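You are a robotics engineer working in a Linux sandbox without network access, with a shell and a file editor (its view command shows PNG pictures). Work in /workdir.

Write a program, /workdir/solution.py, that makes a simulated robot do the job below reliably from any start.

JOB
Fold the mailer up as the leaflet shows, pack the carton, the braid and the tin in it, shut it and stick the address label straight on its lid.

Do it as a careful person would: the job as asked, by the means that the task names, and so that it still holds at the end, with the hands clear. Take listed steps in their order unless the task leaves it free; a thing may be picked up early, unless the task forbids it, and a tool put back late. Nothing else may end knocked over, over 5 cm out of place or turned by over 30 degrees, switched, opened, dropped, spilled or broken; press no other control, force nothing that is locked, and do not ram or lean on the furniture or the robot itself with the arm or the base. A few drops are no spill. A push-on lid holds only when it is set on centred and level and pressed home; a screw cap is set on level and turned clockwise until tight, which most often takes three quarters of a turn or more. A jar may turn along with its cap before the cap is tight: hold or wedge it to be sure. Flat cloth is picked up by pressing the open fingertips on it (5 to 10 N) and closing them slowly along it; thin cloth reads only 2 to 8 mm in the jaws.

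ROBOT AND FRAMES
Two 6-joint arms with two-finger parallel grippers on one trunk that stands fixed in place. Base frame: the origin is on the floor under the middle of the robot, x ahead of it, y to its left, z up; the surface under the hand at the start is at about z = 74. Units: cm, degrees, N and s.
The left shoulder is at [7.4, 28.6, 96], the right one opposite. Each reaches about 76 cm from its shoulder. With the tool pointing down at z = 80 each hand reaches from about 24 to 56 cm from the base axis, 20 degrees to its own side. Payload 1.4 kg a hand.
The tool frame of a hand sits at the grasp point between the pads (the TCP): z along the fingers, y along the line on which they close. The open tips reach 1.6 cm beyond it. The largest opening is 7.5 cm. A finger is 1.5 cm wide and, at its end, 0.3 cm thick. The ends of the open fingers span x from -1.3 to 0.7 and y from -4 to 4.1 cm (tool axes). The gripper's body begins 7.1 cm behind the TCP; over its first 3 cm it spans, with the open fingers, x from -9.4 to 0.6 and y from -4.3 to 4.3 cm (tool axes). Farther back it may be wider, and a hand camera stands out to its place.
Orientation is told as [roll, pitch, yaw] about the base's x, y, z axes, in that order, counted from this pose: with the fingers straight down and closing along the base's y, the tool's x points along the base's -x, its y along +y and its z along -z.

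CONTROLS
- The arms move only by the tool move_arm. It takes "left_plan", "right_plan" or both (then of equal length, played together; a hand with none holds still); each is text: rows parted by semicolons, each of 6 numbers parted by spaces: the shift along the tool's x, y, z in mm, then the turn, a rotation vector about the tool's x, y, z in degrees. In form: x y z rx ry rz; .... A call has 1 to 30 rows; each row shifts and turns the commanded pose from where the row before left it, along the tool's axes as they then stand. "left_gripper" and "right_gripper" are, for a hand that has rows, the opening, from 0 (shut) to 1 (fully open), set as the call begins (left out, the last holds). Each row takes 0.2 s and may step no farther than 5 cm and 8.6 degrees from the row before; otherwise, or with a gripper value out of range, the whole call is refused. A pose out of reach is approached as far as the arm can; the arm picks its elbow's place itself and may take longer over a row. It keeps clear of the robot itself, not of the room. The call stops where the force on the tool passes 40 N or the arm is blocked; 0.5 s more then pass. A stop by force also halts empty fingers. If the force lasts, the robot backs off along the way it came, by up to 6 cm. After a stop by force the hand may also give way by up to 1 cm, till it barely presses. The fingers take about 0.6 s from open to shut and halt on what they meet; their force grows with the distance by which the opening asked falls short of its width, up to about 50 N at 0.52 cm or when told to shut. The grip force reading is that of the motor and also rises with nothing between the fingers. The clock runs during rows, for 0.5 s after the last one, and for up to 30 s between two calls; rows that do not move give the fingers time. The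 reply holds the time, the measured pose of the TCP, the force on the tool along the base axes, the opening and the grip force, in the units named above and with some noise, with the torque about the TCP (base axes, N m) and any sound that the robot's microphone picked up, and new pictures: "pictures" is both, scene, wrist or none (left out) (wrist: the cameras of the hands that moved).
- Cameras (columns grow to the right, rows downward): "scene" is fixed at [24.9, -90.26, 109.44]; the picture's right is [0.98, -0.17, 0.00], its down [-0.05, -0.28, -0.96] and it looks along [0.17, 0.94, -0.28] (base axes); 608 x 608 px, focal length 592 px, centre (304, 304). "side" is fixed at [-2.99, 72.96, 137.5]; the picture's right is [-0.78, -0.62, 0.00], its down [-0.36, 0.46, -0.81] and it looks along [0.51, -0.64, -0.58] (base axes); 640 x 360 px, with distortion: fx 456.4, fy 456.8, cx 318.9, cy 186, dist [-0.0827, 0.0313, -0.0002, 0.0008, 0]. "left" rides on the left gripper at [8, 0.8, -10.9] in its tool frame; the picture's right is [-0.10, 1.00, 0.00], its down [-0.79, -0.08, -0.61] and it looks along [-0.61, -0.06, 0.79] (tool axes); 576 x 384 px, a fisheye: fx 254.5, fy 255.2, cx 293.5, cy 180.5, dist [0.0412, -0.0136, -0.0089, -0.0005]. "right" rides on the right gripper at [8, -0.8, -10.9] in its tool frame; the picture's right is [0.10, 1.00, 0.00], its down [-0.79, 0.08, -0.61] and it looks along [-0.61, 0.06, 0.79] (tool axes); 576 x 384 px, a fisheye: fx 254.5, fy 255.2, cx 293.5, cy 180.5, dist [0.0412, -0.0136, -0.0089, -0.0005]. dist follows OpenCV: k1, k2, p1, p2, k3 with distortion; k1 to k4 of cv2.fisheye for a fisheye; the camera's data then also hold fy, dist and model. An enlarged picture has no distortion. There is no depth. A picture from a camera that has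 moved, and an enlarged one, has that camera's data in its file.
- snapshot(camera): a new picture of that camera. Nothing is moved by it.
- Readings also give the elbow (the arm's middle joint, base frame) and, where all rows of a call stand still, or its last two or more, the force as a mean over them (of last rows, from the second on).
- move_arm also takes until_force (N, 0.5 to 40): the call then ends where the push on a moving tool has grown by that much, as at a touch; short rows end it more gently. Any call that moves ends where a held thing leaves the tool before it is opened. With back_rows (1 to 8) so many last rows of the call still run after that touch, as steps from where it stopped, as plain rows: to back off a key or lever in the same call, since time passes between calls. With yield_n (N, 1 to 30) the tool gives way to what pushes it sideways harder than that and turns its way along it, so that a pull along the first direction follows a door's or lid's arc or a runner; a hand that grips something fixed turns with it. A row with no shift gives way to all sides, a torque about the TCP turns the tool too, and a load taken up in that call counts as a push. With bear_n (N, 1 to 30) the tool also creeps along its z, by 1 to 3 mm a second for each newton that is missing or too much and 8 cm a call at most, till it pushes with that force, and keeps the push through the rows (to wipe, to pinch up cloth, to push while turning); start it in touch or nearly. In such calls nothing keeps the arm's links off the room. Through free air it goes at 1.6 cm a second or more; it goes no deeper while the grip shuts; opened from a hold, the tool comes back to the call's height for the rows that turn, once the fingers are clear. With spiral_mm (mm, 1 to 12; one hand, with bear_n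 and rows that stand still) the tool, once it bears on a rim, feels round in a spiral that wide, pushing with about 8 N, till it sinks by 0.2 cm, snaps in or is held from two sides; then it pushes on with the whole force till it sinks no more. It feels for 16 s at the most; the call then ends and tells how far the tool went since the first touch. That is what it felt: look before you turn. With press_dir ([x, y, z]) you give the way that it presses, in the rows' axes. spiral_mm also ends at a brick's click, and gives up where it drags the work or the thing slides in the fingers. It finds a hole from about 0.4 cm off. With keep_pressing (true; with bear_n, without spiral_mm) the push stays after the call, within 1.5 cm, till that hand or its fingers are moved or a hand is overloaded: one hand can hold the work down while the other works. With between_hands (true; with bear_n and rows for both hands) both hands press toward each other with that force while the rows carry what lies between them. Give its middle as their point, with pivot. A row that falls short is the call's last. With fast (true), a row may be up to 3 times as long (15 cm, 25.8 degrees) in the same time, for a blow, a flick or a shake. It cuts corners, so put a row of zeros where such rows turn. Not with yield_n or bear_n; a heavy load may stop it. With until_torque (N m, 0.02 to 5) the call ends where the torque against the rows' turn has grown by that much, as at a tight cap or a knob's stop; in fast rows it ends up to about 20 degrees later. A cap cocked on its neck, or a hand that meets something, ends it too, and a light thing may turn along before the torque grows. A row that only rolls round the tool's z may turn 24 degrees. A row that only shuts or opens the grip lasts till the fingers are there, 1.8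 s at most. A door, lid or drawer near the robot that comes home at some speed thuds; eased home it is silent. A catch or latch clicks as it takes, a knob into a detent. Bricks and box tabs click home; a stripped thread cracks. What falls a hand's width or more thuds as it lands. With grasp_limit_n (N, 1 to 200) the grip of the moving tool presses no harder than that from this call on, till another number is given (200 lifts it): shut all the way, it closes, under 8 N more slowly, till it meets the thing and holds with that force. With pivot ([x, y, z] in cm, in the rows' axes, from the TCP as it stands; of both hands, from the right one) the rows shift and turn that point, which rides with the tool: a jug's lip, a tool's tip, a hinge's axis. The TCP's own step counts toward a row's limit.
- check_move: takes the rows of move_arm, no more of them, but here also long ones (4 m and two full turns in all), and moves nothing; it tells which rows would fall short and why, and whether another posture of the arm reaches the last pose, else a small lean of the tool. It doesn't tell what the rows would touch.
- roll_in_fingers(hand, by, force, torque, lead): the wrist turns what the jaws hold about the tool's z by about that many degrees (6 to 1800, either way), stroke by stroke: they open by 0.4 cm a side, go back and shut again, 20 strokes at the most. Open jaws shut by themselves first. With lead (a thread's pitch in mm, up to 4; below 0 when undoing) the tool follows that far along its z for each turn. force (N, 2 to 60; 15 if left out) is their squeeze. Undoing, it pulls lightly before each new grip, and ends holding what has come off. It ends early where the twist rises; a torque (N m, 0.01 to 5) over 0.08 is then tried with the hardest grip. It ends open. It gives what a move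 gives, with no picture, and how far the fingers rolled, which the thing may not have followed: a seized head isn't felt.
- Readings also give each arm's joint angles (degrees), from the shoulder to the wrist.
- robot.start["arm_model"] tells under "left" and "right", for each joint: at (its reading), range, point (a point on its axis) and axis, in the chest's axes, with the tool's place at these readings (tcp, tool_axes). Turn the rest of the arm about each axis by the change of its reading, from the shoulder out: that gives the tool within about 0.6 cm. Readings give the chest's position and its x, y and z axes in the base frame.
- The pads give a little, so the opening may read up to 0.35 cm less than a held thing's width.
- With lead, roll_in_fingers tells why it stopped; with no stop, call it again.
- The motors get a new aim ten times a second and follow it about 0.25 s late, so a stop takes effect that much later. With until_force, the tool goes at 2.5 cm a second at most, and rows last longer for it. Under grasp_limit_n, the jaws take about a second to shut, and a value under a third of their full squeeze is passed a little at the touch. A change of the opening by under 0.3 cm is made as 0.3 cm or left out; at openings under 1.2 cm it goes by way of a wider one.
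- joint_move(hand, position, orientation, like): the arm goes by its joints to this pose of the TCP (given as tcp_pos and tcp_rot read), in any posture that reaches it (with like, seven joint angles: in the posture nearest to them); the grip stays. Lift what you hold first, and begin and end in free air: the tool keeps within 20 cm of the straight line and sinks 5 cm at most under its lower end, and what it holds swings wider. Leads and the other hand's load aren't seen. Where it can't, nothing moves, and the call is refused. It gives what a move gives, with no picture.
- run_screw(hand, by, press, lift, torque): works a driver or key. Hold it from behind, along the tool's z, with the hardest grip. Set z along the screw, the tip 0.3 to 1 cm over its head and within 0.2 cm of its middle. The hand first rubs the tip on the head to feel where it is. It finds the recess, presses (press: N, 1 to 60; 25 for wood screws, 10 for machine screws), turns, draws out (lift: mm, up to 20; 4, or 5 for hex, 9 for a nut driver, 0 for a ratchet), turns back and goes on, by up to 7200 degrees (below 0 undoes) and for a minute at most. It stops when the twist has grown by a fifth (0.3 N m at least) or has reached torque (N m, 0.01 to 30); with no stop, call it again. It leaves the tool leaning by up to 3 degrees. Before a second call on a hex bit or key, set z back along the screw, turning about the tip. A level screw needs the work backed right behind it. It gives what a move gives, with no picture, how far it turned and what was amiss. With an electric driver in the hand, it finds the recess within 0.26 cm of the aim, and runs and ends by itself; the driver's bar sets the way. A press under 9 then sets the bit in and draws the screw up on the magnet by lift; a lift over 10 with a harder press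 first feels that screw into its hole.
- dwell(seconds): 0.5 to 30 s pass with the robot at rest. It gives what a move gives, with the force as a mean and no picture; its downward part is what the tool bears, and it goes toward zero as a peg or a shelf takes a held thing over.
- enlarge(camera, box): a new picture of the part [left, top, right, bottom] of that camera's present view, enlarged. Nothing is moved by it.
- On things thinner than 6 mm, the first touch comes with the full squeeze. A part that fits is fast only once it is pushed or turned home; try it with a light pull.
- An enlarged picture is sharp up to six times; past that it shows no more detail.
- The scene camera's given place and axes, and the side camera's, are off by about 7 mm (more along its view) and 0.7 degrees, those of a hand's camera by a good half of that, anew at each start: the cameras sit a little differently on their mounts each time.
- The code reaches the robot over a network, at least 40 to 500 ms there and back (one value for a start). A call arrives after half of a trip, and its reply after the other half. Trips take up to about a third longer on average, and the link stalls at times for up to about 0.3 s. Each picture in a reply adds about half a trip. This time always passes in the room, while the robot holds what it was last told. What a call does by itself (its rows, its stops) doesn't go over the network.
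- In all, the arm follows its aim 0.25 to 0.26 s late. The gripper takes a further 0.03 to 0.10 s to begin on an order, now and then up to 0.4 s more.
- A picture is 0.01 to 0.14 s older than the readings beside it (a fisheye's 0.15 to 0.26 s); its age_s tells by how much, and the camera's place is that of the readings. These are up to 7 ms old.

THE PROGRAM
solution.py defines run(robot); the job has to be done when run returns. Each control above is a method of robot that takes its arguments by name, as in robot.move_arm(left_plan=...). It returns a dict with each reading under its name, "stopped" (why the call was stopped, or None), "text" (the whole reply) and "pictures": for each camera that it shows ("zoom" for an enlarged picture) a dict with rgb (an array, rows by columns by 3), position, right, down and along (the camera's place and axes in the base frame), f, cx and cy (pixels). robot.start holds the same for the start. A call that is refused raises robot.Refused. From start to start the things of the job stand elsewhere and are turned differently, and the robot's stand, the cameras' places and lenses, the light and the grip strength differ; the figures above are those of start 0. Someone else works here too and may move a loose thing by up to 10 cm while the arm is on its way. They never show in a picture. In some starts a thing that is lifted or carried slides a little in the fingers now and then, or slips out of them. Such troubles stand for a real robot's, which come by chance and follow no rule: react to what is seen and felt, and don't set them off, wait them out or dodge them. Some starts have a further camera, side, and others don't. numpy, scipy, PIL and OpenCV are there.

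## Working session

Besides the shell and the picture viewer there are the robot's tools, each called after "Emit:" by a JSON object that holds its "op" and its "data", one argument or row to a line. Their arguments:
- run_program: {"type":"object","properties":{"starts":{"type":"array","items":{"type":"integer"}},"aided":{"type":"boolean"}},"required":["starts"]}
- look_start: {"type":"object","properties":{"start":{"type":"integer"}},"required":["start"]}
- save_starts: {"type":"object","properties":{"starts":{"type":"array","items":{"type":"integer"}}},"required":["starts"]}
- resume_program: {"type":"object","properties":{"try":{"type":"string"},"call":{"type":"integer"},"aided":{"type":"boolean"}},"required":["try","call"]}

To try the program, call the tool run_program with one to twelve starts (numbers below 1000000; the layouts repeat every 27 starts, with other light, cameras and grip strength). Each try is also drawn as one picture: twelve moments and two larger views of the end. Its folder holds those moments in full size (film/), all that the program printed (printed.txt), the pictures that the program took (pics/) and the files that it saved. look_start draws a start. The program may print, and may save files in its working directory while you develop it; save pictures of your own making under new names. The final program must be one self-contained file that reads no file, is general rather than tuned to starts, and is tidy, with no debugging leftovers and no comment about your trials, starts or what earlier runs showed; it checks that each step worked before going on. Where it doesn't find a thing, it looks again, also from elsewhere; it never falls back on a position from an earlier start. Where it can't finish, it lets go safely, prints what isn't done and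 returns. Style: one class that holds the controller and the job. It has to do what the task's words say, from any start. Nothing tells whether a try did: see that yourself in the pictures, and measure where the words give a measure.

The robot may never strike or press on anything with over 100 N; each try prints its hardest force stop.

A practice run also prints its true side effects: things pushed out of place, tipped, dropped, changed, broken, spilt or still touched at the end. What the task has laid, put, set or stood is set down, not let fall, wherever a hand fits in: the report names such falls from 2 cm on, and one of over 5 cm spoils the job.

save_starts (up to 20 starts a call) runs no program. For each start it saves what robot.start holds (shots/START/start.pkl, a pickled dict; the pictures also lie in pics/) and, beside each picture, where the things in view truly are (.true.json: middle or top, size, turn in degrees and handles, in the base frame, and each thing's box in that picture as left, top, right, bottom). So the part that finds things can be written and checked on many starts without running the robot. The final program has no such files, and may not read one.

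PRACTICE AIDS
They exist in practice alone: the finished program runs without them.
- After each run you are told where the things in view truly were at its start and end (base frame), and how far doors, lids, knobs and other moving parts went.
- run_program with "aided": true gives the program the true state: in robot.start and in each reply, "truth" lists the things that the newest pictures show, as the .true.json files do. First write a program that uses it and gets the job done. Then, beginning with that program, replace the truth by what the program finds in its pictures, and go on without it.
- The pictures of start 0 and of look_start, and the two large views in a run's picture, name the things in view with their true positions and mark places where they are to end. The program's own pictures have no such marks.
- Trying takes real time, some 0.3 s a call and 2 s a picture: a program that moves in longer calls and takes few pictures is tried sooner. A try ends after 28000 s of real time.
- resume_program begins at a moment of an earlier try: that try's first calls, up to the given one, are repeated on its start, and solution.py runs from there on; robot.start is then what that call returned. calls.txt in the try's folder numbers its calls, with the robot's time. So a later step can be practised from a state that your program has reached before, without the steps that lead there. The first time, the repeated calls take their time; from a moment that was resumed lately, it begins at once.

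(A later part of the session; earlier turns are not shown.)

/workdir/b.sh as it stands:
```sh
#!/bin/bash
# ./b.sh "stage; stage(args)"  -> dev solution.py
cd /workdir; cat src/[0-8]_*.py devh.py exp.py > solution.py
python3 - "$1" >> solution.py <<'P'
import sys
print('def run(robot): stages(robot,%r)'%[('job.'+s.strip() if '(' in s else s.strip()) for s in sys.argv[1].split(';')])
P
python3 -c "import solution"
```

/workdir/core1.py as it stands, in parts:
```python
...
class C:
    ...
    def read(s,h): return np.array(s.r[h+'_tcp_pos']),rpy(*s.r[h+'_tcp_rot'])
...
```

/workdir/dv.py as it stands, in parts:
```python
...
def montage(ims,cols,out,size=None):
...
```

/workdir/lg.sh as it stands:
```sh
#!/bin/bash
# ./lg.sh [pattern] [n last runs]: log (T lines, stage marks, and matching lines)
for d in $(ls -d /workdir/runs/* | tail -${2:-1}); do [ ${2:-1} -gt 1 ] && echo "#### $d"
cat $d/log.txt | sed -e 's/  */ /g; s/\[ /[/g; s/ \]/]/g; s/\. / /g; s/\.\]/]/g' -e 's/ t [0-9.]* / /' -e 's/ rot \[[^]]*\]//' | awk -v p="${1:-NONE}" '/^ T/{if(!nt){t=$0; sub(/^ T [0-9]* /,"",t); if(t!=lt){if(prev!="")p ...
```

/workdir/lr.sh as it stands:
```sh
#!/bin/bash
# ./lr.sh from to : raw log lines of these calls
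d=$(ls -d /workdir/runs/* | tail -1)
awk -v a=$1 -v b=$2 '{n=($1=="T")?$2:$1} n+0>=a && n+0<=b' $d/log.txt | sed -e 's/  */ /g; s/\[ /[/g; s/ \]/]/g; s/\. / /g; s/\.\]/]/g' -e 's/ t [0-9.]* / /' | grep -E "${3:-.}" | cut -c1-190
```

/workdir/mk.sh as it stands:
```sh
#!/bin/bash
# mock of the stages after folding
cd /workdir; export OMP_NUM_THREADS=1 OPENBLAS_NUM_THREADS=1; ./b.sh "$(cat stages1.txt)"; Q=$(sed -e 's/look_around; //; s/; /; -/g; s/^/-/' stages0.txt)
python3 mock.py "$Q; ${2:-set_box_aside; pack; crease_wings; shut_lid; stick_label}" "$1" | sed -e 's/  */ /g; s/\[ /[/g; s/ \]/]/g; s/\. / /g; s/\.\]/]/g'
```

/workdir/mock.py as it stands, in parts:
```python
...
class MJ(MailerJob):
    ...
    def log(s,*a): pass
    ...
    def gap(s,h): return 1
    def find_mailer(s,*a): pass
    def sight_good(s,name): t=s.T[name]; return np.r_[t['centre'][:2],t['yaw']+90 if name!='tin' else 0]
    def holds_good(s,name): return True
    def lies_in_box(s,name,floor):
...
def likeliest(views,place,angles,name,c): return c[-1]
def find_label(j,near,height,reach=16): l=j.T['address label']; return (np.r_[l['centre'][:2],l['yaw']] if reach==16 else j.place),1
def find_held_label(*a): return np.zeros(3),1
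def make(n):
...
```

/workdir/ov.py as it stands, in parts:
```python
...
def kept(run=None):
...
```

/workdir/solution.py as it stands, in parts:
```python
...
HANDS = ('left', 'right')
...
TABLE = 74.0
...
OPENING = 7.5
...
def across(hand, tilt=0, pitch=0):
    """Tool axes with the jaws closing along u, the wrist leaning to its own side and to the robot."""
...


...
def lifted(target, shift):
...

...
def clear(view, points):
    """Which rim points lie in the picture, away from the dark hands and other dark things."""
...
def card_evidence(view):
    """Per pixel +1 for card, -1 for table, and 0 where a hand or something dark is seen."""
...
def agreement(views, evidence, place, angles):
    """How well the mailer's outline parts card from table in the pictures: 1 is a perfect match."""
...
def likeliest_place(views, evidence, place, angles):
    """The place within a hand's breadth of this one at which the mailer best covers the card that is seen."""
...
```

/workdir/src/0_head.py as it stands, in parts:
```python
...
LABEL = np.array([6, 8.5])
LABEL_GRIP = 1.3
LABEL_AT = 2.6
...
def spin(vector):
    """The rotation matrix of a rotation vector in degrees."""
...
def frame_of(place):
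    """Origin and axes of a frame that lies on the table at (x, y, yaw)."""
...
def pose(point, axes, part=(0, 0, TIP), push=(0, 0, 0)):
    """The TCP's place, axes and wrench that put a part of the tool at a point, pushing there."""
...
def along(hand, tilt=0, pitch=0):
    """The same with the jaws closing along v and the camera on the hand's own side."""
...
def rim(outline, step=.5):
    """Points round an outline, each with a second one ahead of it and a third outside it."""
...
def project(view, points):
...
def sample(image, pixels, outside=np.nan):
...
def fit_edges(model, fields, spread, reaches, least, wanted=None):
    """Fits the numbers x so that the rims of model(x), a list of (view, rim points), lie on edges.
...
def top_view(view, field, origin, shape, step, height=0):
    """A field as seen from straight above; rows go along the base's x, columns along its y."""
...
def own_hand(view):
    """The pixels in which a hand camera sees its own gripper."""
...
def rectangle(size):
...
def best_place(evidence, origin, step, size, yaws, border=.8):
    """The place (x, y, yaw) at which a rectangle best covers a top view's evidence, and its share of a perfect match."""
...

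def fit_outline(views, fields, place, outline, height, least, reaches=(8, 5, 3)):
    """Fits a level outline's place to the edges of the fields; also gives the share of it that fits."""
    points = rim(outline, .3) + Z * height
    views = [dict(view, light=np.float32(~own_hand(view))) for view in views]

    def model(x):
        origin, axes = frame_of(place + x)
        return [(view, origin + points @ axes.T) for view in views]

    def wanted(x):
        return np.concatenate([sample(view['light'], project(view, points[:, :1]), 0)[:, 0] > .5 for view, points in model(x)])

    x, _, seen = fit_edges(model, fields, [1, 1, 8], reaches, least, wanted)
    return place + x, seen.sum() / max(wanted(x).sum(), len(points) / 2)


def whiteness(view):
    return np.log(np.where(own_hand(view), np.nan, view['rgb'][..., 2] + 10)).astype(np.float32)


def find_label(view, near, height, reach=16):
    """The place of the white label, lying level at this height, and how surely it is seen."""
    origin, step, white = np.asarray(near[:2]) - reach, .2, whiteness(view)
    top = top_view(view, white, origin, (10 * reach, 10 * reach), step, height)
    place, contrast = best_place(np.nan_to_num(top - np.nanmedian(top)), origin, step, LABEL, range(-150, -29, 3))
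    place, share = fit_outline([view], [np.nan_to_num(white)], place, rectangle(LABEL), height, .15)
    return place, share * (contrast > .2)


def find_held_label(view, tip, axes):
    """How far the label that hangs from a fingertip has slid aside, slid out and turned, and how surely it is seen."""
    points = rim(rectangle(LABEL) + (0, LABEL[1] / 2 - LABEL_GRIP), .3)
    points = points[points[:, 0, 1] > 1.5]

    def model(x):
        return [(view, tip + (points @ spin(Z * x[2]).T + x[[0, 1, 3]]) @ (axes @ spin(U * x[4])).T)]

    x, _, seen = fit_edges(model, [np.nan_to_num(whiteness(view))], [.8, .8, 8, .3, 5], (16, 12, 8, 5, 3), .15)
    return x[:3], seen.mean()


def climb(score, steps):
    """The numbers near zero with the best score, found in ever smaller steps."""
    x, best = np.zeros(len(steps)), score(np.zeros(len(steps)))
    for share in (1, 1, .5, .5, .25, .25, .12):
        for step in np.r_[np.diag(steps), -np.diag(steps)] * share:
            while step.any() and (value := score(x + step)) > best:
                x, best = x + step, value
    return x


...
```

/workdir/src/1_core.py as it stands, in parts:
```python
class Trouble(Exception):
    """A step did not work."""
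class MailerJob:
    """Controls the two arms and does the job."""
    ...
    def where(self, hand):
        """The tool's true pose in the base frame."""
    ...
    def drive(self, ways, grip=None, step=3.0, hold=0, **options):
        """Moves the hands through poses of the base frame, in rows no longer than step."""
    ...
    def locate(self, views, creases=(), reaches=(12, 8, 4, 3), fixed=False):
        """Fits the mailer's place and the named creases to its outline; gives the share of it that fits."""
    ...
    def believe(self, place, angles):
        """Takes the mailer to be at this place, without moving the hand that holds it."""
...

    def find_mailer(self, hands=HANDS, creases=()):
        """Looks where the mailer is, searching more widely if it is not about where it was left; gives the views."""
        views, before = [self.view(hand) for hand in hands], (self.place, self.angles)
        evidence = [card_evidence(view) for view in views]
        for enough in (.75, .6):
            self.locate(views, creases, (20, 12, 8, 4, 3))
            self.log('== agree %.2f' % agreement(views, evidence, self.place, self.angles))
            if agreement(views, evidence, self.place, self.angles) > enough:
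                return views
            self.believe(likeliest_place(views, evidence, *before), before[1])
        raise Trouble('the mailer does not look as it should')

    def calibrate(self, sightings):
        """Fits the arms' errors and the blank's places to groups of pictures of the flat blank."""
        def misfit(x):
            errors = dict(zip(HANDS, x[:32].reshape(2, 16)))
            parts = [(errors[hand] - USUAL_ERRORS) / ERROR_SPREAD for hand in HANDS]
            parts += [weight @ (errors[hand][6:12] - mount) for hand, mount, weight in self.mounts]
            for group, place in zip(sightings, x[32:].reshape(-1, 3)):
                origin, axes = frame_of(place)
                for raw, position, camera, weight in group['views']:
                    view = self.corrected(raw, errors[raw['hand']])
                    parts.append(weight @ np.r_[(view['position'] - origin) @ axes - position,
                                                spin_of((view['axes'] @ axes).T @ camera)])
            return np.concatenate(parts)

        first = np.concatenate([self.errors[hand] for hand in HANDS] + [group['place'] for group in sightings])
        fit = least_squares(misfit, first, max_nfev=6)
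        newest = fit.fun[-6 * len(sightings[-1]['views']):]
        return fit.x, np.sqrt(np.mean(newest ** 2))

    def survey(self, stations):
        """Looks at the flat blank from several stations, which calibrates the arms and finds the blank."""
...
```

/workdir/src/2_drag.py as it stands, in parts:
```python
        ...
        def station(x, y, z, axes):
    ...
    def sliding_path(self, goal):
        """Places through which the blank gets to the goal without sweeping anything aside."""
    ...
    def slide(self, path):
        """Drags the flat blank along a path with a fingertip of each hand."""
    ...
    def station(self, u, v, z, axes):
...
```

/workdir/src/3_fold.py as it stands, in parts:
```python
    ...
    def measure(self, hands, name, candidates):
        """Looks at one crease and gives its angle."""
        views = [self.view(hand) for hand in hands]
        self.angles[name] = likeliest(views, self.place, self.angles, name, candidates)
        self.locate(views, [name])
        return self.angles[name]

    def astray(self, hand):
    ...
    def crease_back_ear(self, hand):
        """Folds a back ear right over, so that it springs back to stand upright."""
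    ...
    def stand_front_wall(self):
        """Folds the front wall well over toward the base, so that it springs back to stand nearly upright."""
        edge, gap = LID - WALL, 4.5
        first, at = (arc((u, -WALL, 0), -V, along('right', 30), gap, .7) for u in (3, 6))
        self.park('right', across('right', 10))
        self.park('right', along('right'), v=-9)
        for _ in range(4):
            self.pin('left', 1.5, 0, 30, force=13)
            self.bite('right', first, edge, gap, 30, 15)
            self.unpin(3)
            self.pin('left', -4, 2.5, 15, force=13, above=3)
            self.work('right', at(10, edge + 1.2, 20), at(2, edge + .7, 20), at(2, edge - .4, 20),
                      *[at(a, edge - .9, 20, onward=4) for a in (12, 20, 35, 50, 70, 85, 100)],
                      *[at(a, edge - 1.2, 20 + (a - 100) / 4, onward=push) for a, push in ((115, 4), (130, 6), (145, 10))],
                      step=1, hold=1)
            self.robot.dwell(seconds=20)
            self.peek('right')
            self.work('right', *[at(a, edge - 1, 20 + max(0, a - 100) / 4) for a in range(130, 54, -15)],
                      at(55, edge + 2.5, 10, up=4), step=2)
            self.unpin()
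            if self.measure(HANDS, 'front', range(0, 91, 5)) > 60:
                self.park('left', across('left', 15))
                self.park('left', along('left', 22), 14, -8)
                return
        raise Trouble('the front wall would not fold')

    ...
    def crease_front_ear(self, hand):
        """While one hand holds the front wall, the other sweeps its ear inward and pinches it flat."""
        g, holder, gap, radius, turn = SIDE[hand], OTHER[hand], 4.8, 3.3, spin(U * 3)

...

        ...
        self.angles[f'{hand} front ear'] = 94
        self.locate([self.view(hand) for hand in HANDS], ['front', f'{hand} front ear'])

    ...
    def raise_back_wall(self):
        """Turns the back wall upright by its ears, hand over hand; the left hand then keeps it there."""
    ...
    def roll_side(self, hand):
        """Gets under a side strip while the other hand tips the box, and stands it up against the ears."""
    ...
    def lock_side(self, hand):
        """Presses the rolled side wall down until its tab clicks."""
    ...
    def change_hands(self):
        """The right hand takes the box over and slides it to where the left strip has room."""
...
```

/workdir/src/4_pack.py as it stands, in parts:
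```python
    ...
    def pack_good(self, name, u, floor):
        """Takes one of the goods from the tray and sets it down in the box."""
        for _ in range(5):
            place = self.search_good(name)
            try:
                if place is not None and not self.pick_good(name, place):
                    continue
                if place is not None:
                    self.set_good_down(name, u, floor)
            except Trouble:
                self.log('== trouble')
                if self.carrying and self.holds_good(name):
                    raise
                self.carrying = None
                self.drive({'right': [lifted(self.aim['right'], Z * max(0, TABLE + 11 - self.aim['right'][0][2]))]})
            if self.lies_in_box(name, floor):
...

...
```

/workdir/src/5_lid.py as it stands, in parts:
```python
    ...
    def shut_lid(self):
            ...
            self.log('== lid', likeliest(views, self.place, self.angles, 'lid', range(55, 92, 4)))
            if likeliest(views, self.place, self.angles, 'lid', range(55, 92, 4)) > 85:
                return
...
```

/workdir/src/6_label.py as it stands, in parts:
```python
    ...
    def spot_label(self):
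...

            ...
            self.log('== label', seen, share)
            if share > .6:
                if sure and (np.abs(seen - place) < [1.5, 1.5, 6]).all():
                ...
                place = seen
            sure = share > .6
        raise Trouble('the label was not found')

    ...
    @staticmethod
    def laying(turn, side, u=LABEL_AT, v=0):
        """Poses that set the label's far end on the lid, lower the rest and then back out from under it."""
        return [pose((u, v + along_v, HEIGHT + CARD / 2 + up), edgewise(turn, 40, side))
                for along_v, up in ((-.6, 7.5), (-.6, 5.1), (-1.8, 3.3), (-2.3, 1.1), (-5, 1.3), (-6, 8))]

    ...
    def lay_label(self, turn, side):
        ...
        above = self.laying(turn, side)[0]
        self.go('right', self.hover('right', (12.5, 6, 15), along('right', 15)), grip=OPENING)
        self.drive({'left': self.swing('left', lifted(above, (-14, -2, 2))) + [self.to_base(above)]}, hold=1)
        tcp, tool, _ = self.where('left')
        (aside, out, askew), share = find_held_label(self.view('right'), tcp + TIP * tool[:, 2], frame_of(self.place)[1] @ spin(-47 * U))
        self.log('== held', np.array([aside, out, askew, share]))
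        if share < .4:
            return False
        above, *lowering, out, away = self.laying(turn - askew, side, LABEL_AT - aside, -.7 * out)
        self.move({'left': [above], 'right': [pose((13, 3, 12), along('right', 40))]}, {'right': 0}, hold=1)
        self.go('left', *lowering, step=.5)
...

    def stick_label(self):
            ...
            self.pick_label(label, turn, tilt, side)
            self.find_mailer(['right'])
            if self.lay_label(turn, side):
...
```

Emit:
{"op": "resume_program", "data": {
  "try": "061_start2",
  "call": 203,
  "aided": true
}}

```text
start 2: the program ran to its end; ended at 753 s after 142 calls; force stops 0; side effects: none; picture: runs/070_start2/film.png
truly, at the start (base frame, cm): mailer middle [39.3, 2.9, 74.1], turned -25.0 degrees; carton middle [33.9, -24.0, 75.2], turned -113.0 degrees; mailer inside top [39.5, 3.2, 74.3], turned -25.0 degrees; braid middle [41.3, -27.5, 75.2], turned -120.0 degrees; tin middle [48.8, -31.1, 75.2], turned -108.0 degrees; address label middle [38.7, 43.0, 81.5], turned -68.0 degrees; mailer left outer wall middle [27.6, 8.4, 74.1], turned to -0.0 degrees (shut 90.0, open 0.0); mailer left wall top middle [24.0, 10.2, 74.1], turned to 0.0 degrees (shut 90.0, open 0.0); mailer left inner wall middle [20.4, 11.8, 74.1], turned to 0.0 degrees (shut 90.0, open 0.0); mailer left front ear middle [25.4, -0.1, 74.1], turned to -0.0 degrees (shut 90.0, open 0.0); mailer left back ear middle [32.8, 15.5, 74.1], turned to 0.0 degrees (shut 90.0, open 0.0); mailer front wall middle [35.5, -5.0, 74.1], turned to 0.0 degrees (shut 90.0, open 0.0); mailer back wall middle [43.1, 10.8, 74.1], turned to -0.0 degrees (shut 90.0, open 0.0); mailer left lid wing middle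 [36.9, 23.2, 74.1], turned to 0.0 degrees (shut 90.0, open 0.0); mailer lid middle [46.8, 18.6, 74.1], turned to -0.0 degrees (shut 90.0, open 0.0); order tray middle [41.3, -27.5, 74.6], turned -116.0 degrees
truly, at the end (base frame, cm): mailer middle [39.5, 3.6, 74.1], turned -87.0 degrees; carton middle [40.0, 6.3, 75.1], turned -177.0 degrees; mailer inside top [39.9, 3.6, 74.3], turned -87.0 degrees; braid middle [40.3, 0.3, 75.1], turned -178.0 degrees; tin middle [40.4, 6.1, 76.7], turned -115.0 degrees; address label middle [40.0, 1.2, 81.4], turned -82.0 degrees; mailer right wall top middle [39.9, -5.4, 81.5], turned to 85.8 degrees (shut 90.0, open 0.0); mailer right lid wing middle [40.1, -4.0, 78.6], turned to 103.0 degrees (shut 90.0, open 0.0); mailer right outer wall middle [40.0, -5.7, 77.8], turned to 89.6 degrees (shut 90.0, open 0.0); mailer left wall top middle [39.1, 12.6, 81.5], turned to 85.0 degrees (shut 90.0, open 0.0); mailer lid middle [39.6, 3.6, 81.2], turned to 91.5 degrees (shut 90.0, open 0.0); mailer left outer wall middle [39.1, 12.9, 77.8], turned to 89.6 degrees (shut 90.0, open 0.0); mailer left inner wall middle [39.2, 12.2, 77.9], turned to 94.4 degrees (shut 90.0, open 0.0); mailer front wall middle [34.3, 3.4, 77.8], turned to 89.3 degrees (shut 90.0, open 0.0); mailer left lid wing middle [39.4, 11.2, 78.6], turned to 103.1 degrees (shut 90.0, open 0.0); mailer tuck flap middle [34.6, 3.4, 77.7], turned to 88.1 degrees (shut 90.0, open 0.0)
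truly, parts that move: mailer left outer wall turns from 90 (shut) to 0 (open) degrees: -0 at the start, -0 to 89.6 on the way, 89.6 at the end; mailer left wall top turns from 90 (shut) to 0 (open) degrees: 0 at the start, 0 to 85.1 on the way, 85 at the end; mailer left inner wall turns from 90 (shut) to 0 (open) degrees: 0 at the start, 0 to 94.4 on the way, 94.4 at the end; mailer left front ear turns from 90 (shut) to 0 (open) degrees: -0 at the start, -0 to 89.5 on the way, 89.5 at the end; mailer left back ear turns from 90 (shut) to 0 (open) degrees: 0 at the start, 0 to 89.5 on the way, 89.5 at the end; mailer front wall turns from 90 (shut) to 0 (open) degrees: 0 at the start, 0 to 89.5 on the way, 89.3 at the end; mailer back wall turns from 90 (shut) to 0 (open) degrees: -0 at the start, -0 to 91.1 on the way, 91 at the end; mailer left lid wing turns from 90 (shut) to 0 (open) degrees: 0 at the start, 0 to 172 on the way, 103.1 at the end
```

```bash
cd /workdir; NT=1 ./lg.sh
```

```text
== set_box_aside from call 203 real 0
== loc 0.93 [42.16 3.55 -91.74] {'lid': 0}
== agree 0.95
== pack from call 211 real 21
== good carton [35.4 -23.5 -20] 0.36
== good carton [35.3 -23.2 -21.25] 0.89
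== good carton [35.45 -23.1 -22.5] 0.83
== loc 0.79 [42.15 3.52 -91.75] {}
== agree 0.95
== inside carton [-3 0.36] -0.15343017228835265 0.92
== good braid [42.7 -26.9 -26.85] 0.87
== good braid [42.6 -27 -28.15] 0.91
== good braid [40.55 -24.55 -26.8] 0.82
== good braid [40.7 -24.55 -28.15] 0.87
== loc 0.82 [42.18 3.5 -91.88] {}
== agree 0.94
== inside braid [3.19 0.38] 1.8826628527575053 0.76
== good tin [50.25 -30.25 0] 0.8
== good tin [50.4 -30.25 0] 0.93
== good tin [50.4 -30.3 0] 0.67
== loc 0.86 [42.08 3.25 -91.02] {}
== agree 0.94
== inside tin [-3.06 0.76] 91.02107574630872 0.89
== crease_wings from call 274 real 149
== loc 0.95 [42.1 3.29 -90.95] {'lid': 0}
== agree 0.95
== shut_lid from call 293 real 246
== tuck 110
== loc 0.87 [40.15 4.09 -86.42] {}
== agree 0.93
== lid 87
== stick_label from call 309 real 320
== label [38.75 43.63 -66.79] 0.9791666666666666
== label [38.85 43.55 -66.98] 0.59375
== label [38.84 43.55 -66.97] 0.6145833333333334
== label [38.78 43.54 -66.93] 0.8333333333333334
== plan (np.float64(-0.33999999999999997), 8, 45, -1, array([40.15, 4.09, -86.42]))
== loc 1.00 [40.2 4.01 -86.56] {}
== agree 0.95
== held [-0.48 -0.04 -9.42 0.48]
== stuck [40.87 1.92 -80.63] 0.9270833333333334
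== end at call 345 real 469
```

View /workdir/runs/070_start2/film.png

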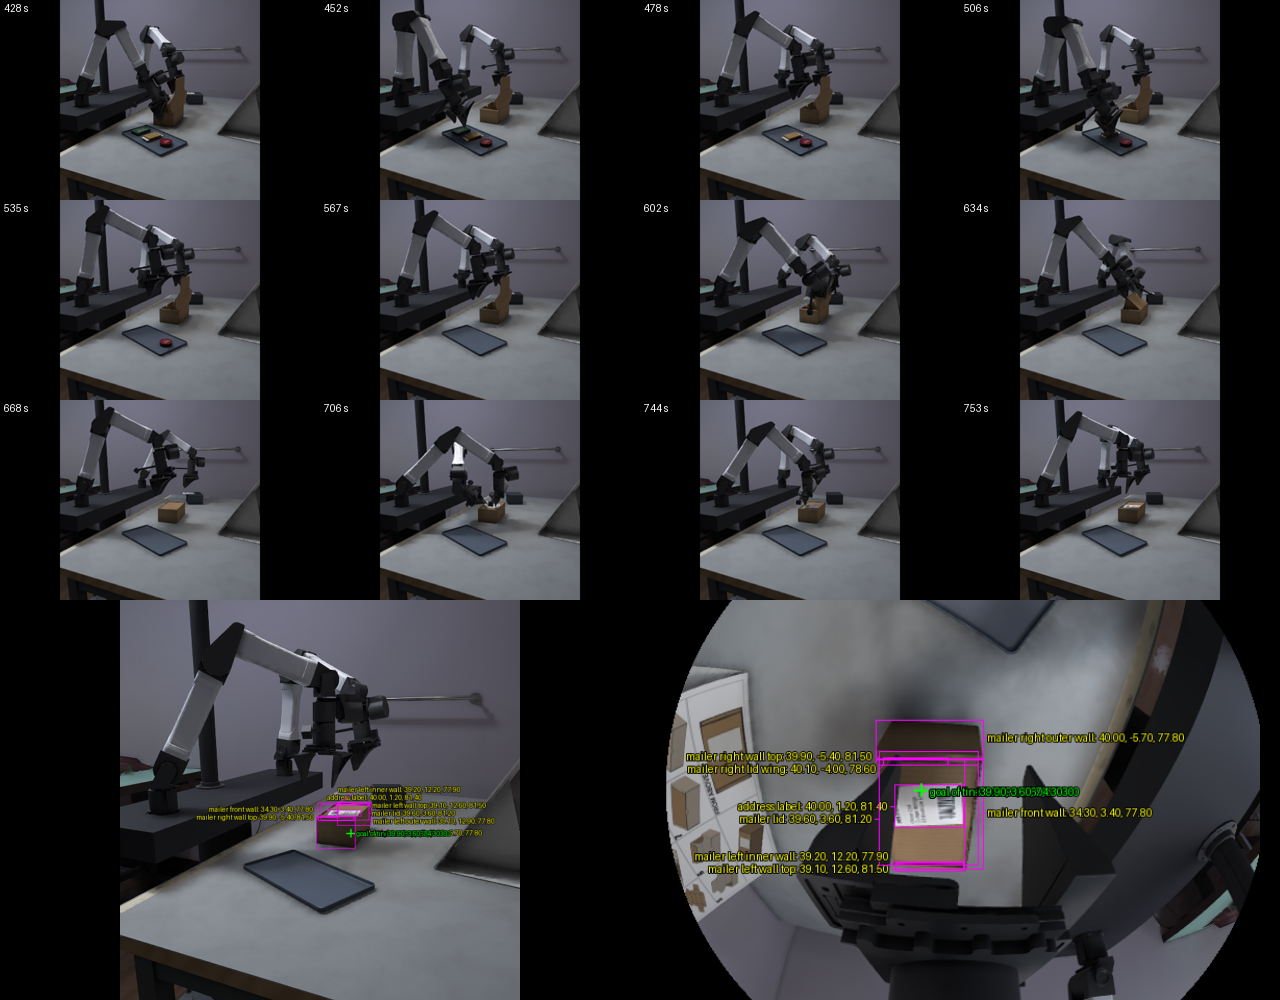

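```bash
cd /workdir; export OMP_NUM_THREADS=1 OPENBLAS_NUM_THREADS=1; ./lr.sh 322 345 | sed -e 's/l[bf]e=[0-9.]* //g; s/r[bf]e=[0-9.]* //g; s/[lr][io]w=[0-9.]* //g; s/[lr]wt=[0-9.]* //g' | cut -c1-150; cat > /tmp/t2.py <<'E'
exec(open('ov.py').read())
K=kept()
for k in K[-8:]: print(k['call'],[ (t['centre'],t['yaw'],t['tilt']) for t in k['truth'] if t['name']=='address label'])
montage([k['raw'] for k in (K[-6],K[-2],K[-1])],3,'v/m.png',.9)
E
python3 /tmp/t2.py
```

```text
322 l aim [-38.62 -1.28 8.56] err [-0.09 0.23 0.28] rot [0.3 1 0.1] F [1 -0 3] g 0.03 54.9 
323 l aim [-38.62 -1.28 10.56] err [0.01 -0.03 -0.26] rot [-1.4 0.4 -0.4] F [0 0 -4] g 0.03 54.6 
324 l aim [-38.62 -1.28 16.56] err [0.1 0.09 -0.37] rot [-1.3 0.1 -0.6] F [-2 -0 -4] g 0.03 54.6 
 T 325 bw=91.0 fw=89.3 l=91.5 rlW=103.0 tf=88.1 [[39.5, 3.6, 74.1], -88.0, 0]
326 r aim [12.5 6 15] err [0.04 -0.05 0.1] rot [0.1 -0.5 -0.4] F [1 -3 -0] g 7.51 0.1 
327 l aim [2.6 -0.6 15.11] err [-0.21 -0.27 -0.35] rot [-1.6 -0.2 -0.5] F [-5 -1 0] g 0.03 55.3 
 T 328 bw=91.0 fw=89.3 llW=103.1 l=91.5 rlW=103.0 tf=88.1 [[39.5, 3.6, 74.1], -88.0, 0]
329 l aim [3.08 -0.57 15.11] err [0.04 -0.35 -0.43] rot [-1.6 -0.2 -0.6] F [-5 -1 0] g 0.03 55.5 
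329 r aim [13 3 12] err [0.16 -0.15 -0.27] rot [-0.1 -0.9 -0.5] F [0 4 -0] g 0.0 38.2 
330 l aim [3.08 -2.27 8.71] err [0.05 -0.27 0.25] rot [-0.6 0.6 -0.4] F [1 -1 5] g 0.03 54.8 
331 r aim [2.06 2.89 9.05] err [0.28 -0.09 -0.14] rot [-0.1 -0.7 -0.1] F [3 -7 0] g 0.0 38.0 
332 r aim [2.06 2.89 8.05] err [0.23 -0.18 -0.31] rot [-0.4 -0.6 -0] F [3 -4 5] g 0.0 37.3 
333 l aim [3.08 -2.27 8.71] err [0.06 -0.25 0.31] rot [-0.3 0.7 -0.5] F [0 0 1] g 1.01 0.1 
334 l aim [3.08 -4.97 8.91] err [0.06 -0.12 -0.37] rot [-1 0.5 -0.4] F [1 1 -1] g 1.01 0.0 
335 l aim [3.08 -5.97 15.61] err [0.09 0.05 -0.44] rot [-1.1 0.6 -0.5] F [-0 -0 -2] g 1.01 0.0 
336 l aim [-23 -3 16] err [0.04 -0.12 -0.38] rot [-1.5 0.6 -0.6] F [1 4 0] g 1.01 0.0 
341 r aim [0.56 -3.51 8.85] err [0.04 -0.01 -0.19] rot [0.1 -0.4 -0.3] F [-0 4 -2] g 0.0 38.2 
342 r aim [-3 -1 15] err [-0.04 -0.3 -0.07] rot [-0.2 -0.2 0.3] F [-5 5 1] g 7.42 0.1 
 T 343 bw=91.0 fw=89.3 llW=103.1 l=91.5 rlW=103.0 tf=88.1 [[39.5, 3.6, 74.1], -87.0, 0]
344 r aim [14 -3 17] err [-0.38 0.04 -0.35] rot [0 -0.2 -0.2] F [-3 5 1] g 7.42 0.1 
308 [([38.7, 43.0, 81.5], -68.0, 0)]
312 [([38.7, 43.0, 81.5], -68.0, 0)]
314 [([38.7, 43.0, 81.5], -68.0, 0)]
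316 [([38.7, 43.0, 81.5], -68.0, 0)]
318 [([38.7, 43.0, 81.5], -68.0, 0)]
325 [([38.4, 42.7, 87.7], -69.0, 51)]
328 [([41.1, 1.4, 86.2], -89.0, 47)]
343 [([40.0, 1.2, 81.4], -82.0, 3)]
```

View /workdir/v/m.png

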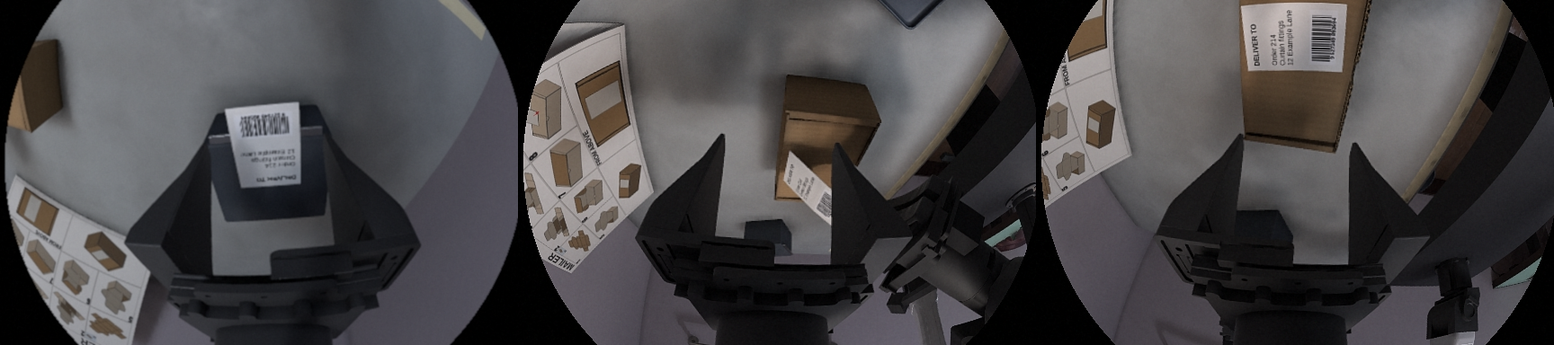

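```bash
cd /workdir; export OMP_NUM_THREADS=1 OPENBLAS_NUM_THREADS=1; python3 - <<'E'
p='src/0_head.py'; s=open(p).read()
a=s.index("def fit_outline"); b=s.index("def whiteness")
s=s[:a]+'''def fit_white(view, points_at, spread, reaches):
    """Fits the numbers x so that points_at(x) run round something white; also gives the share of them that fits."""
    field, view = np.nan_to_num(whiteness(view)), dict(view, light=np.float32(~own_hand(view)))

    def wanted(x):
        return sample(view['light'], project(view, points_at(x)[:, :1]), 0)[:, 0] > .5

    x, _, seen = fit_edges(lambda x: [(view, points_at(x))], [field], spread, reaches, .12, wanted)
    return x, seen.sum() / max(wanted(x).sum(), len(seen) * .6)


'''+s[b:]
a=s.index("def find_label"); b=s.index("def climb")
s=s[:a]+'''def find_label(view, near, height, reach=16):
    """The place of the white label, lying level at this height, and how surely it is seen."""
    def points_at(x):
        origin, axes = frame_of(place + x)
        return origin + height * Z + rim(rectangle(LABEL), .3) @ axes.T

    corner, step = np.asarray(near[:2]) - reach, .2
    top = top_view(view, whiteness(view), corner, (10 * reach, 10 * reach), step, height)
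    place, contrast = best_place(np.nan_to_num(top - np.nanmedian(top)), corner, step, LABEL, range(-150, -29, 3))
    change, share = fit_white(view, points_at, [1, 1, 8], (8, 5, 3))
    return place + change, share * (contrast > .2)


def find_held_label(view, tip, axes):
    """How far the label that hangs from a fingertip has slid aside, slid out and turned, and how surely it is seen."""
    def points_at(x):
        return tip + (points @ spin(Z * x[2]).T + x[[0, 1, 3]]) @ (axes @ spin(U * x[4])).T

    points = rim(rectangle(LABEL) + (0, LABEL[1] / 2 - LABEL_GRIP), .3)
    points = points[points[:, 0, 1] > 1]
    x, share = fit_white(view, points_at, [.6, .6, 6, .3, 4], (12, 8, 5, 3))
    return x[:3], share


'''+s[b:]
open(p,'w').write(s)
E
./b.sh "$(cat stages1.txt)"; cat > /tmp/t2.py <<'E'
exec(open('ov.py').read())
K=kept('runs/070_start2'); K2=kept('runs/068_start2'); ims=[]
for v in K[-7:-3]: print(find_label(v,[38,43],7.5))
print(find_label(K[-1],K[-1]['place'],7.6,12))
for v,tip in ((K[-2],(2.39,-.87,14.76)),(K2[1],(2.6,-.8,14.3))):
    o,B=frame_of(v['place']); axes=B@spin(-47*U); tip=o+B@tip
    points = rim(rectangle(LABEL) + (0, LABEL[1] / 2 - LABEL_GRIP), .3); points = points[points[:, 0, 1] > 1]
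    pa=lambda x: tip + (points @ spin(Z * x[2]).T + x[[0, 1, 3]]) @ (axes @ spin(U * x[4])).T
    x,sh=fit_white(v,pa,[.6,.6,6,.3,4],(12,8,5,3)); print(x,sh)
    im=cv2.resize(v['raw'],None,fx=5,fy=5,interpolation=cv2.INTER_CUBIC)
    for xx,c in ((np.zeros(5),(255,0,0)),(x,(0,255,0))):
        for q in project(v,pa(xx)[:,0]): cv2.circle(im,(int((q[0]+.5)*5),int((q[1]+.5)*5)),1,c,-1)
    c=np.int32(project(v,pa(x)[:,0]).mean(0)*5); ims.append(im[c[1]-280:c[1]+280,c[0]-280:c[0]+280])
montage(ims,2,'v/m.png')
E
python3 /tmp/t2.py
```

```text
(array([ 38.75,  43.63, -66.77]), np.float64(0.9895833333333334))
(array([ 38.85,  43.55, -66.97]), np.float64(0.59375))
(array([ 38.84,  43.55, -66.97]), np.float64(0.6145833333333334))
(array([ 38.78,  43.54, -66.93]), np.float64(0.8541666666666666))
(array([ 40.87,   1.92, -80.61]), np.float64(0.9270833333333334))
[ 0.47  0.22 -1.77  0.68 -0.02] 0.9642857142857143
[ 1.04 -0.29  0.23  0.6  -0.26] 0.9833333333333333
```

View /workdir/v/m.png

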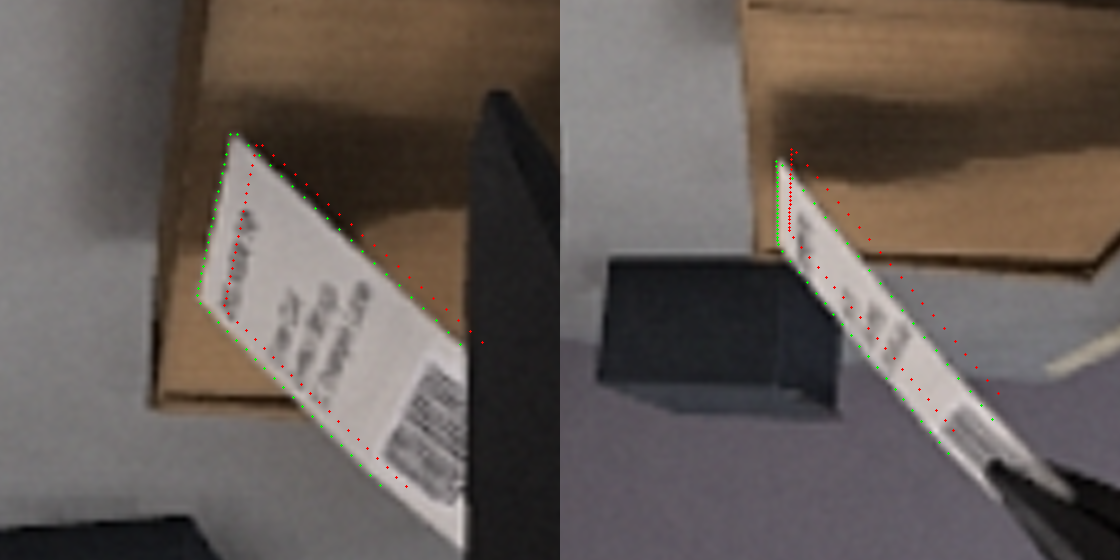

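```bash
cd /workdir; python3 - <<'E'
p='src/0_head.py'; s=open(p).read()
s=s.replace('''"""How far the label that hangs from a fingertip has slid aside, slid out and turned, and how surely it is seen."""''','''"""How far the label that hangs from a fingertip has slid out and turned, and how surely it is seen."""''')
s=s.replace("    return x[:3], share\n","    return x[1:3], share\n")
open(p,'w').write(s)
p='src/6_label.py'; s=open(p).read()
s=s.replace("(aside, out, askew), share =","(out, askew), share =").replace("np.array([aside, out, askew, share])","np.array([out, askew, share])")
s=s.replace('''        if share < .4:
            return False
        above, *lowering, out, away = self.laying(turn - askew, side, LABEL_AT - aside, -.7 * out)
''','''        if share < .4:
            return False
        above, *lowering, out, away = self.laying(turn - askew, side, -.7 * out) if share > .7 else self.laying(turn, side)
''')
s=s.replace("def laying(turn, side, u=LABEL_AT, v=0):","def laying(turn, side, v=0):").replace("return [pose((u, v + along_v,","return [pose((LABEL_AT, v + along_v,")
s=s.replace("if share > .6:","if share > .45:").replace("sure = share > .6","sure = share > .45")
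s=s.replace("(12.5, 6, 15), along('right', 15)","(12, 3.5, 16), along('right', 12)")
open(p,'w').write(s)
p='src/5_lid.py'; s=open(p).read()
s=s.replace("range(55, 92, 4)) > 85:","range(55, 92, 4)) > 80:")
open(p,'w').write(s)
p='mock.py'; s=open(p).read()
s=s.replace("return np.zeros(3),1","return np.zeros(2),1")
open(p,'w').write(s)
E
./lr.sh 274 309 | sed -e 's/l[bf]e=[0-9.]* //g; s/r[bf]e=[0-9.]* //g; s/[lr][io]w=[0-9.]* //g; s/[lr]wt=[0-9.]* //g; s/ rot \[[^]]*\]//' | cut -c1-130;  ./mk.sh "[2,3]"
```

```text
 T 275 [[41.4, 2.8, 74.1], -92.0, 0]
 T 276 [[41.4, 2.8, 74.1], -92.0, 0]
277 l aim [-9.5 5.3 18.11] err [-0.08 0.02 -0.76] F [2 -5 -1] g 5.02 0.2 
278 l aim [-6.1 5.26 13.61] err [-0.01 -0.06 -0.42] F [-1 -0 2] g 5.02 0.0 
279 l aim [-6.1 5.26 13.61] err [0.02 -0.02 -0.44] F [1 -4 1] g 0.2 58.1 
280 l aim [-6.1 5.26 13.61] err [-0.04 -0.08 -0.63] F [-2 1 10] g 0.2 58.0 
281 r aim [11.99 1.05 17.69] err [0.1 -0.28 -0.02] F [-2 -5 -0] g 5.57 0.0 
282 r aim [11.63 9.62 13.17] err [0.05 -0.07 -0.09] F [0 -3 1] g 5.57 0.1 
283 r aim [5.5 5.32 13.21] err [0.19 -0.39 -0.11] F [1 -6 1] g 5.57 0.4 
284 r aim [5.5 5.26 13.61] err [0.27 -0.33 -0.49] F [1 -3 1] g 0.52 57.6 
 T 285 l=-0.7 rlW=172.0 [[41.2, 2.7, 74.2], -93.0, 0]
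286 l aim [-6.1 5.26 13.61] err [0.14 -0.11 -0.43] F [-1 -4 0] g 0.2 58.3 
287 l aim [-10 5.3 18.11] err [0.01 -0.21 -0.78] F [2 -4 -1] g 4.0 0.0 
288 l aim [-11.63 9.62 13.17] err [0.01 -0.22 -0.54] F [1 1 2] g 5.51 0.0 
289 l aim [-5.5 5.32 13.21] err [-0.07 -0.5 -0.7] F [-1 -6 1] g 5.51 0.3 
290 l aim [-5.5 5.26 13.61] err [-0.12 -0.19 -0.93] F [-2 -1 1] g 0.52 58.0 
 T 291 llW=172.0 l=-1.3 rlW=172.0 [[41.4, 2.7, 74.2], -93.0, 1]
292 r aim [12.17 4.34 13.22] err [0.12 -0.03 -0.38] F [-1 -3 -1] g 5.48 0.1 
294 l aim [-5.5 0.64 11.6] err [-0.15 -0.12 -0.72] F [-1 2 6] g 0.49 58.2 
294 r aim [13.43 -5.64 20.85] err [-0.18 -0.02 -0.05] F [-1 0 -0] g 0.0 44.2 
295 r aim [0.43 -5.3 18.22] err [-0.08 -0.13 -0.41] F [-3 4 0] g 0.0 44.9 
296 r aim [0.43 -3.79 9.97] err [0.19 0.14 -0] F [0 -7 5] g 0.0 44.6 
296 l aim [-5.5 0.64 11.6] err [-0.24 -0.11 -0.92] F [1 6 1] g 0.49 57.5 
297 r aim [0.43 -4.05 8.07] err [0.02 0.35 0.21] F [-1 -5 3] g 0.0 44.7 
297 l aim [-5.5 -0.13 10.56] err [-0.42 0.02 -0.73] F [0 6 0] g 0.49 58.2 
298 r aim [5 -6 16] err [0 -0.2 0.08] F [3 -4 -1] g 0.0 44.8 
298 l aim [-5.5 -0.13 10.56] err [-0.41 0.15 -0.67] F [-2 -1 5] g 0.49 58.2 
 T 299 bw=91.0 fw=89.3 llW=172.0 l=59.0 rlW=103.2 tf=108.6 [[41.5, 3.0, 74.1], -86.0, 0]
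 T 300 bw=91.0 fw=89.3 llW=172.0 l=59.0 rlW=103.2 tf=108.6 [[41.5, 3.0, 74.1], -86.0, 0]
301 r aim [0.43 -1.05 13.92] err [0.38 -0.07 0.07] F [0 -0 2] g 0.0 44.4 
302 r aim [0.43 -2.22 11.95] err [-0.11 0.04 -0.02] F [2 2 6] g 0.0 44.0 
303 l aim [-10.5 -0.13 10.56] err [0.15 -0.08 -0.52] F [1 -1 -2] g 2.2 0.0 
304 l aim [-15 -3 16] err [0.06 -0.12 -0.37] F [-2 -1 0] g 2.2 0.0 
305 r aim [0.43 -3.31 7.87] err [0.48 -0.41 -0.79] F [3 -3 22] g 0.0 44.2 
306 r aim [12 -3 16] err [-0.16 -0.31 -0.04] F [-1 -0 -0] g 7.51 0.0 
 T 307 llW=103.1 l=91.5 rlW=103.0 [[39.5, 3.6, 74.1], -88.0, 0]
 T 308 fw=89.3 llW=103.1 l=91.5 rlW=103.0 [[39.5, 3.6, 74.1], -88.0, 0]
2 [37 10 -90] [pack] box:1.1(rf1-left inner@set_good_down:1341) [stick_label] hands:-0.6(plate-f1@lay_label:1570) <[42 2 -92] 0.6 0s> L(8, 45, -1) 0s t=545
3 [37 1 -90] [pack] box:1.1(rf1-left inner@set_good_down:1341) <[37.5 -2 -100] 0.5 1s> L(-15, 45, 1)[39 -2 -108] 4s t=560
```

```bash
cd /workdir; sed -i "s/(12, 3.5, 16), along('right', 12)/(12.5, 5.5, 15), along('right', 15)/" src/6_label.py; python3 - <<'E'
p='src/2_drag.py'; s=open(p).read()
a=s.index("        for _ in range(4):\n            if (np.abs(goal")
s=s[:a]+'''        for _ in range(5):
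            if (np.abs(goal - self.place) < [.8, .8, 2]).all():
                self.survey([self.station(15, -4, 11, lambda hand: along(hand, 0, 15)),
                             self.station(9, -6, 12, lambda hand: along(hand, 25, -5)),
                             self.station(12, -1, 10, lambda hand: across(hand, 35, 0)),
                             self.station(10, 2, 12, lambda hand: across(hand, 10, 25))])
                if (np.abs(goal - self.place) < [2, 2, 5]).all():
                    return
            self.slide(self.sliding_path(goal))
            self.place = goal
            self.survey([self.station(11, -6, 17, lambda hand: across(hand, 5, -5))])
        raise Trouble('the blank would not slide to its working place')
'''
open(p,'w').write(s)
p='src/3_fold.py'; s=open(p).read()
s=s.replace('''        views = [self.view(hand) for hand in hands]
        self.angles[name] = likeliest(views, self.place, self.angles, name, candidates)
        self.locate(views, [name])
        return self.angles[name]
''','''        views = [self.view(hand) for hand in hands]
        self.angles[name] = likeliest(views, self.place, self.angles, name, candidates)
        self.find_mailer(views, [name])
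        return self.angles[name]
''')
s=s.replace("self.locate([self.view(hand) for hand in HANDS], ['front', f'{hand} front ear'])","self.look(HANDS, ['front', f'{hand} front ear'])")
s=s.replace("self.find_mailer([","self.look([")
open(p,'w').write(s)
p='src/1_core.py'; s=open(p).read()
a=s.index("    def find_mailer"); b=s.index("    def calibrate")
s=s[:a]+'''    def find_mailer(self, views, creases=()):
        """Fits the mailer to the pictures, searching more widely if it is not about where it was left."""
        evidence, before = [card_evidence(view) for view in views], (self.place, self.angles)
        for enough in (.75, .6):
            self.locate(views, creases, (20, 12, 8, 4, 3))
            self.log('== agree %.2f' % agreement(views, evidence, self.place, self.angles))
            if agreement(views, evidence, self.place, self.angles) > enough:
                return
            self.believe(likeliest_place(views, evidence, *before), before[1])
        raise Trouble('the mailer does not look as it should')

    def look(self, hands=HANDS, creases=()):
        """Takes pictures and finds the mailer in them."""
        views = [self.view(hand) for hand in hands]
        self.find_mailer(views, creases)
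        return views

'''+s[b:]
open(p,'w').write(s)
for p in ('src/4_pack.py','src/5_lid.py','src/6_label.py'):
    s=open(p).read().replace('self.find_mailer(','self.look('); open(p,'w').write(s)
p='mock.py'; s=open(p).read()
s=s.replace("    def find_mailer(s,*a): pass\n","    def find_mailer(s,*a): pass\n    def look(s,*a): pass\n")
open(p,'w').write(s)
E
cat > src/7_job.py <<'E'

    # ------------------------------------------------------------ the job

    def fold(self):
        """Folds the flat blank into an open box with both side walls locked."""
        self.crease_back_ear('right')
        self.crease_back_ear('left')
        self.stand_front_wall()
        self.crease_front_ear('left')
        self.crease_front_ear('right')
        self.raise_back_wall()
        self.roll_side('right')
        self.lock_side('right')
        self.change_hands()
        self.roll_side('left')
        self.lock_side('left')

    def withdraw(self):
        """Puts down what is carried, opens both hands and lifts them clear."""
        for hand in HANDS:
            try:
                here = lifted(self.aim[hand], 0)
                if self.carrying and hand == 'right':
                    self.drive({hand: [lifted(here, Z * (TABLE + 2 - here[0][2]))]}, step=1, until_force=8)
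            except Trouble:
                pass
            try:
                here, self.carrying = self.where(hand), None
                self.drive({hand: [here] * 3 + [lifted(here, Z * max(0, TABLE + 16 - here[0][2]))]},
                           {hand: min(OPENING, self.gap(hand) + 1.5)}, step=2)
            except Trouble as trouble:
                print(f'The {hand} hand is not clear: {trouble}.')

    def run(self):
        steps = [('fold the mailer', (self.look_around, self.square_up, self.fold)),
                 ('pack the carton, the braid and the tin', (self.set_box_aside, self.pack)),
                 ('shut the lid', (self.crease_wings, self.shut_lid)),
                 ('stick the label on', (self.stick_label,))]
        for k, (_, parts) in enumerate(steps):
            try:
                for part in parts:
                    part()
            except (Trouble, self.robot.Refused) as trouble:
                print(f'Stopped because {trouble}. Not done:', '; '.join(name for name, _ in steps[k:]) + '.')
                self.withdraw()
                return
        print('The mailer is folded, packed, shut and labelled.')
E
cat > src/9_tail.py <<'E'


def run(robot):
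    MailerJob(robot).run()
E
cat > final.sh <<'E'
#!/bin/bash
# builds the self-contained program (no dev calls) -> solution.py
cd /workdir; cat src/[0-9]_*.py | grep -vE '^\s*self\.(peek|zoom|zoomb|zoomh|log)\(.*\)$' > solution.py
python3 -c "import solution"; grep -nE 'self\.(peek|zoom|log)' solution.py; python3 -m pyflakes solution.py 2>/dev/null; wc -l solution.py
E
chmod +x final.sh; ./final.sh; ./b.sh "$(cat stages1.txt)"
```

```text
1648 solution.py
```

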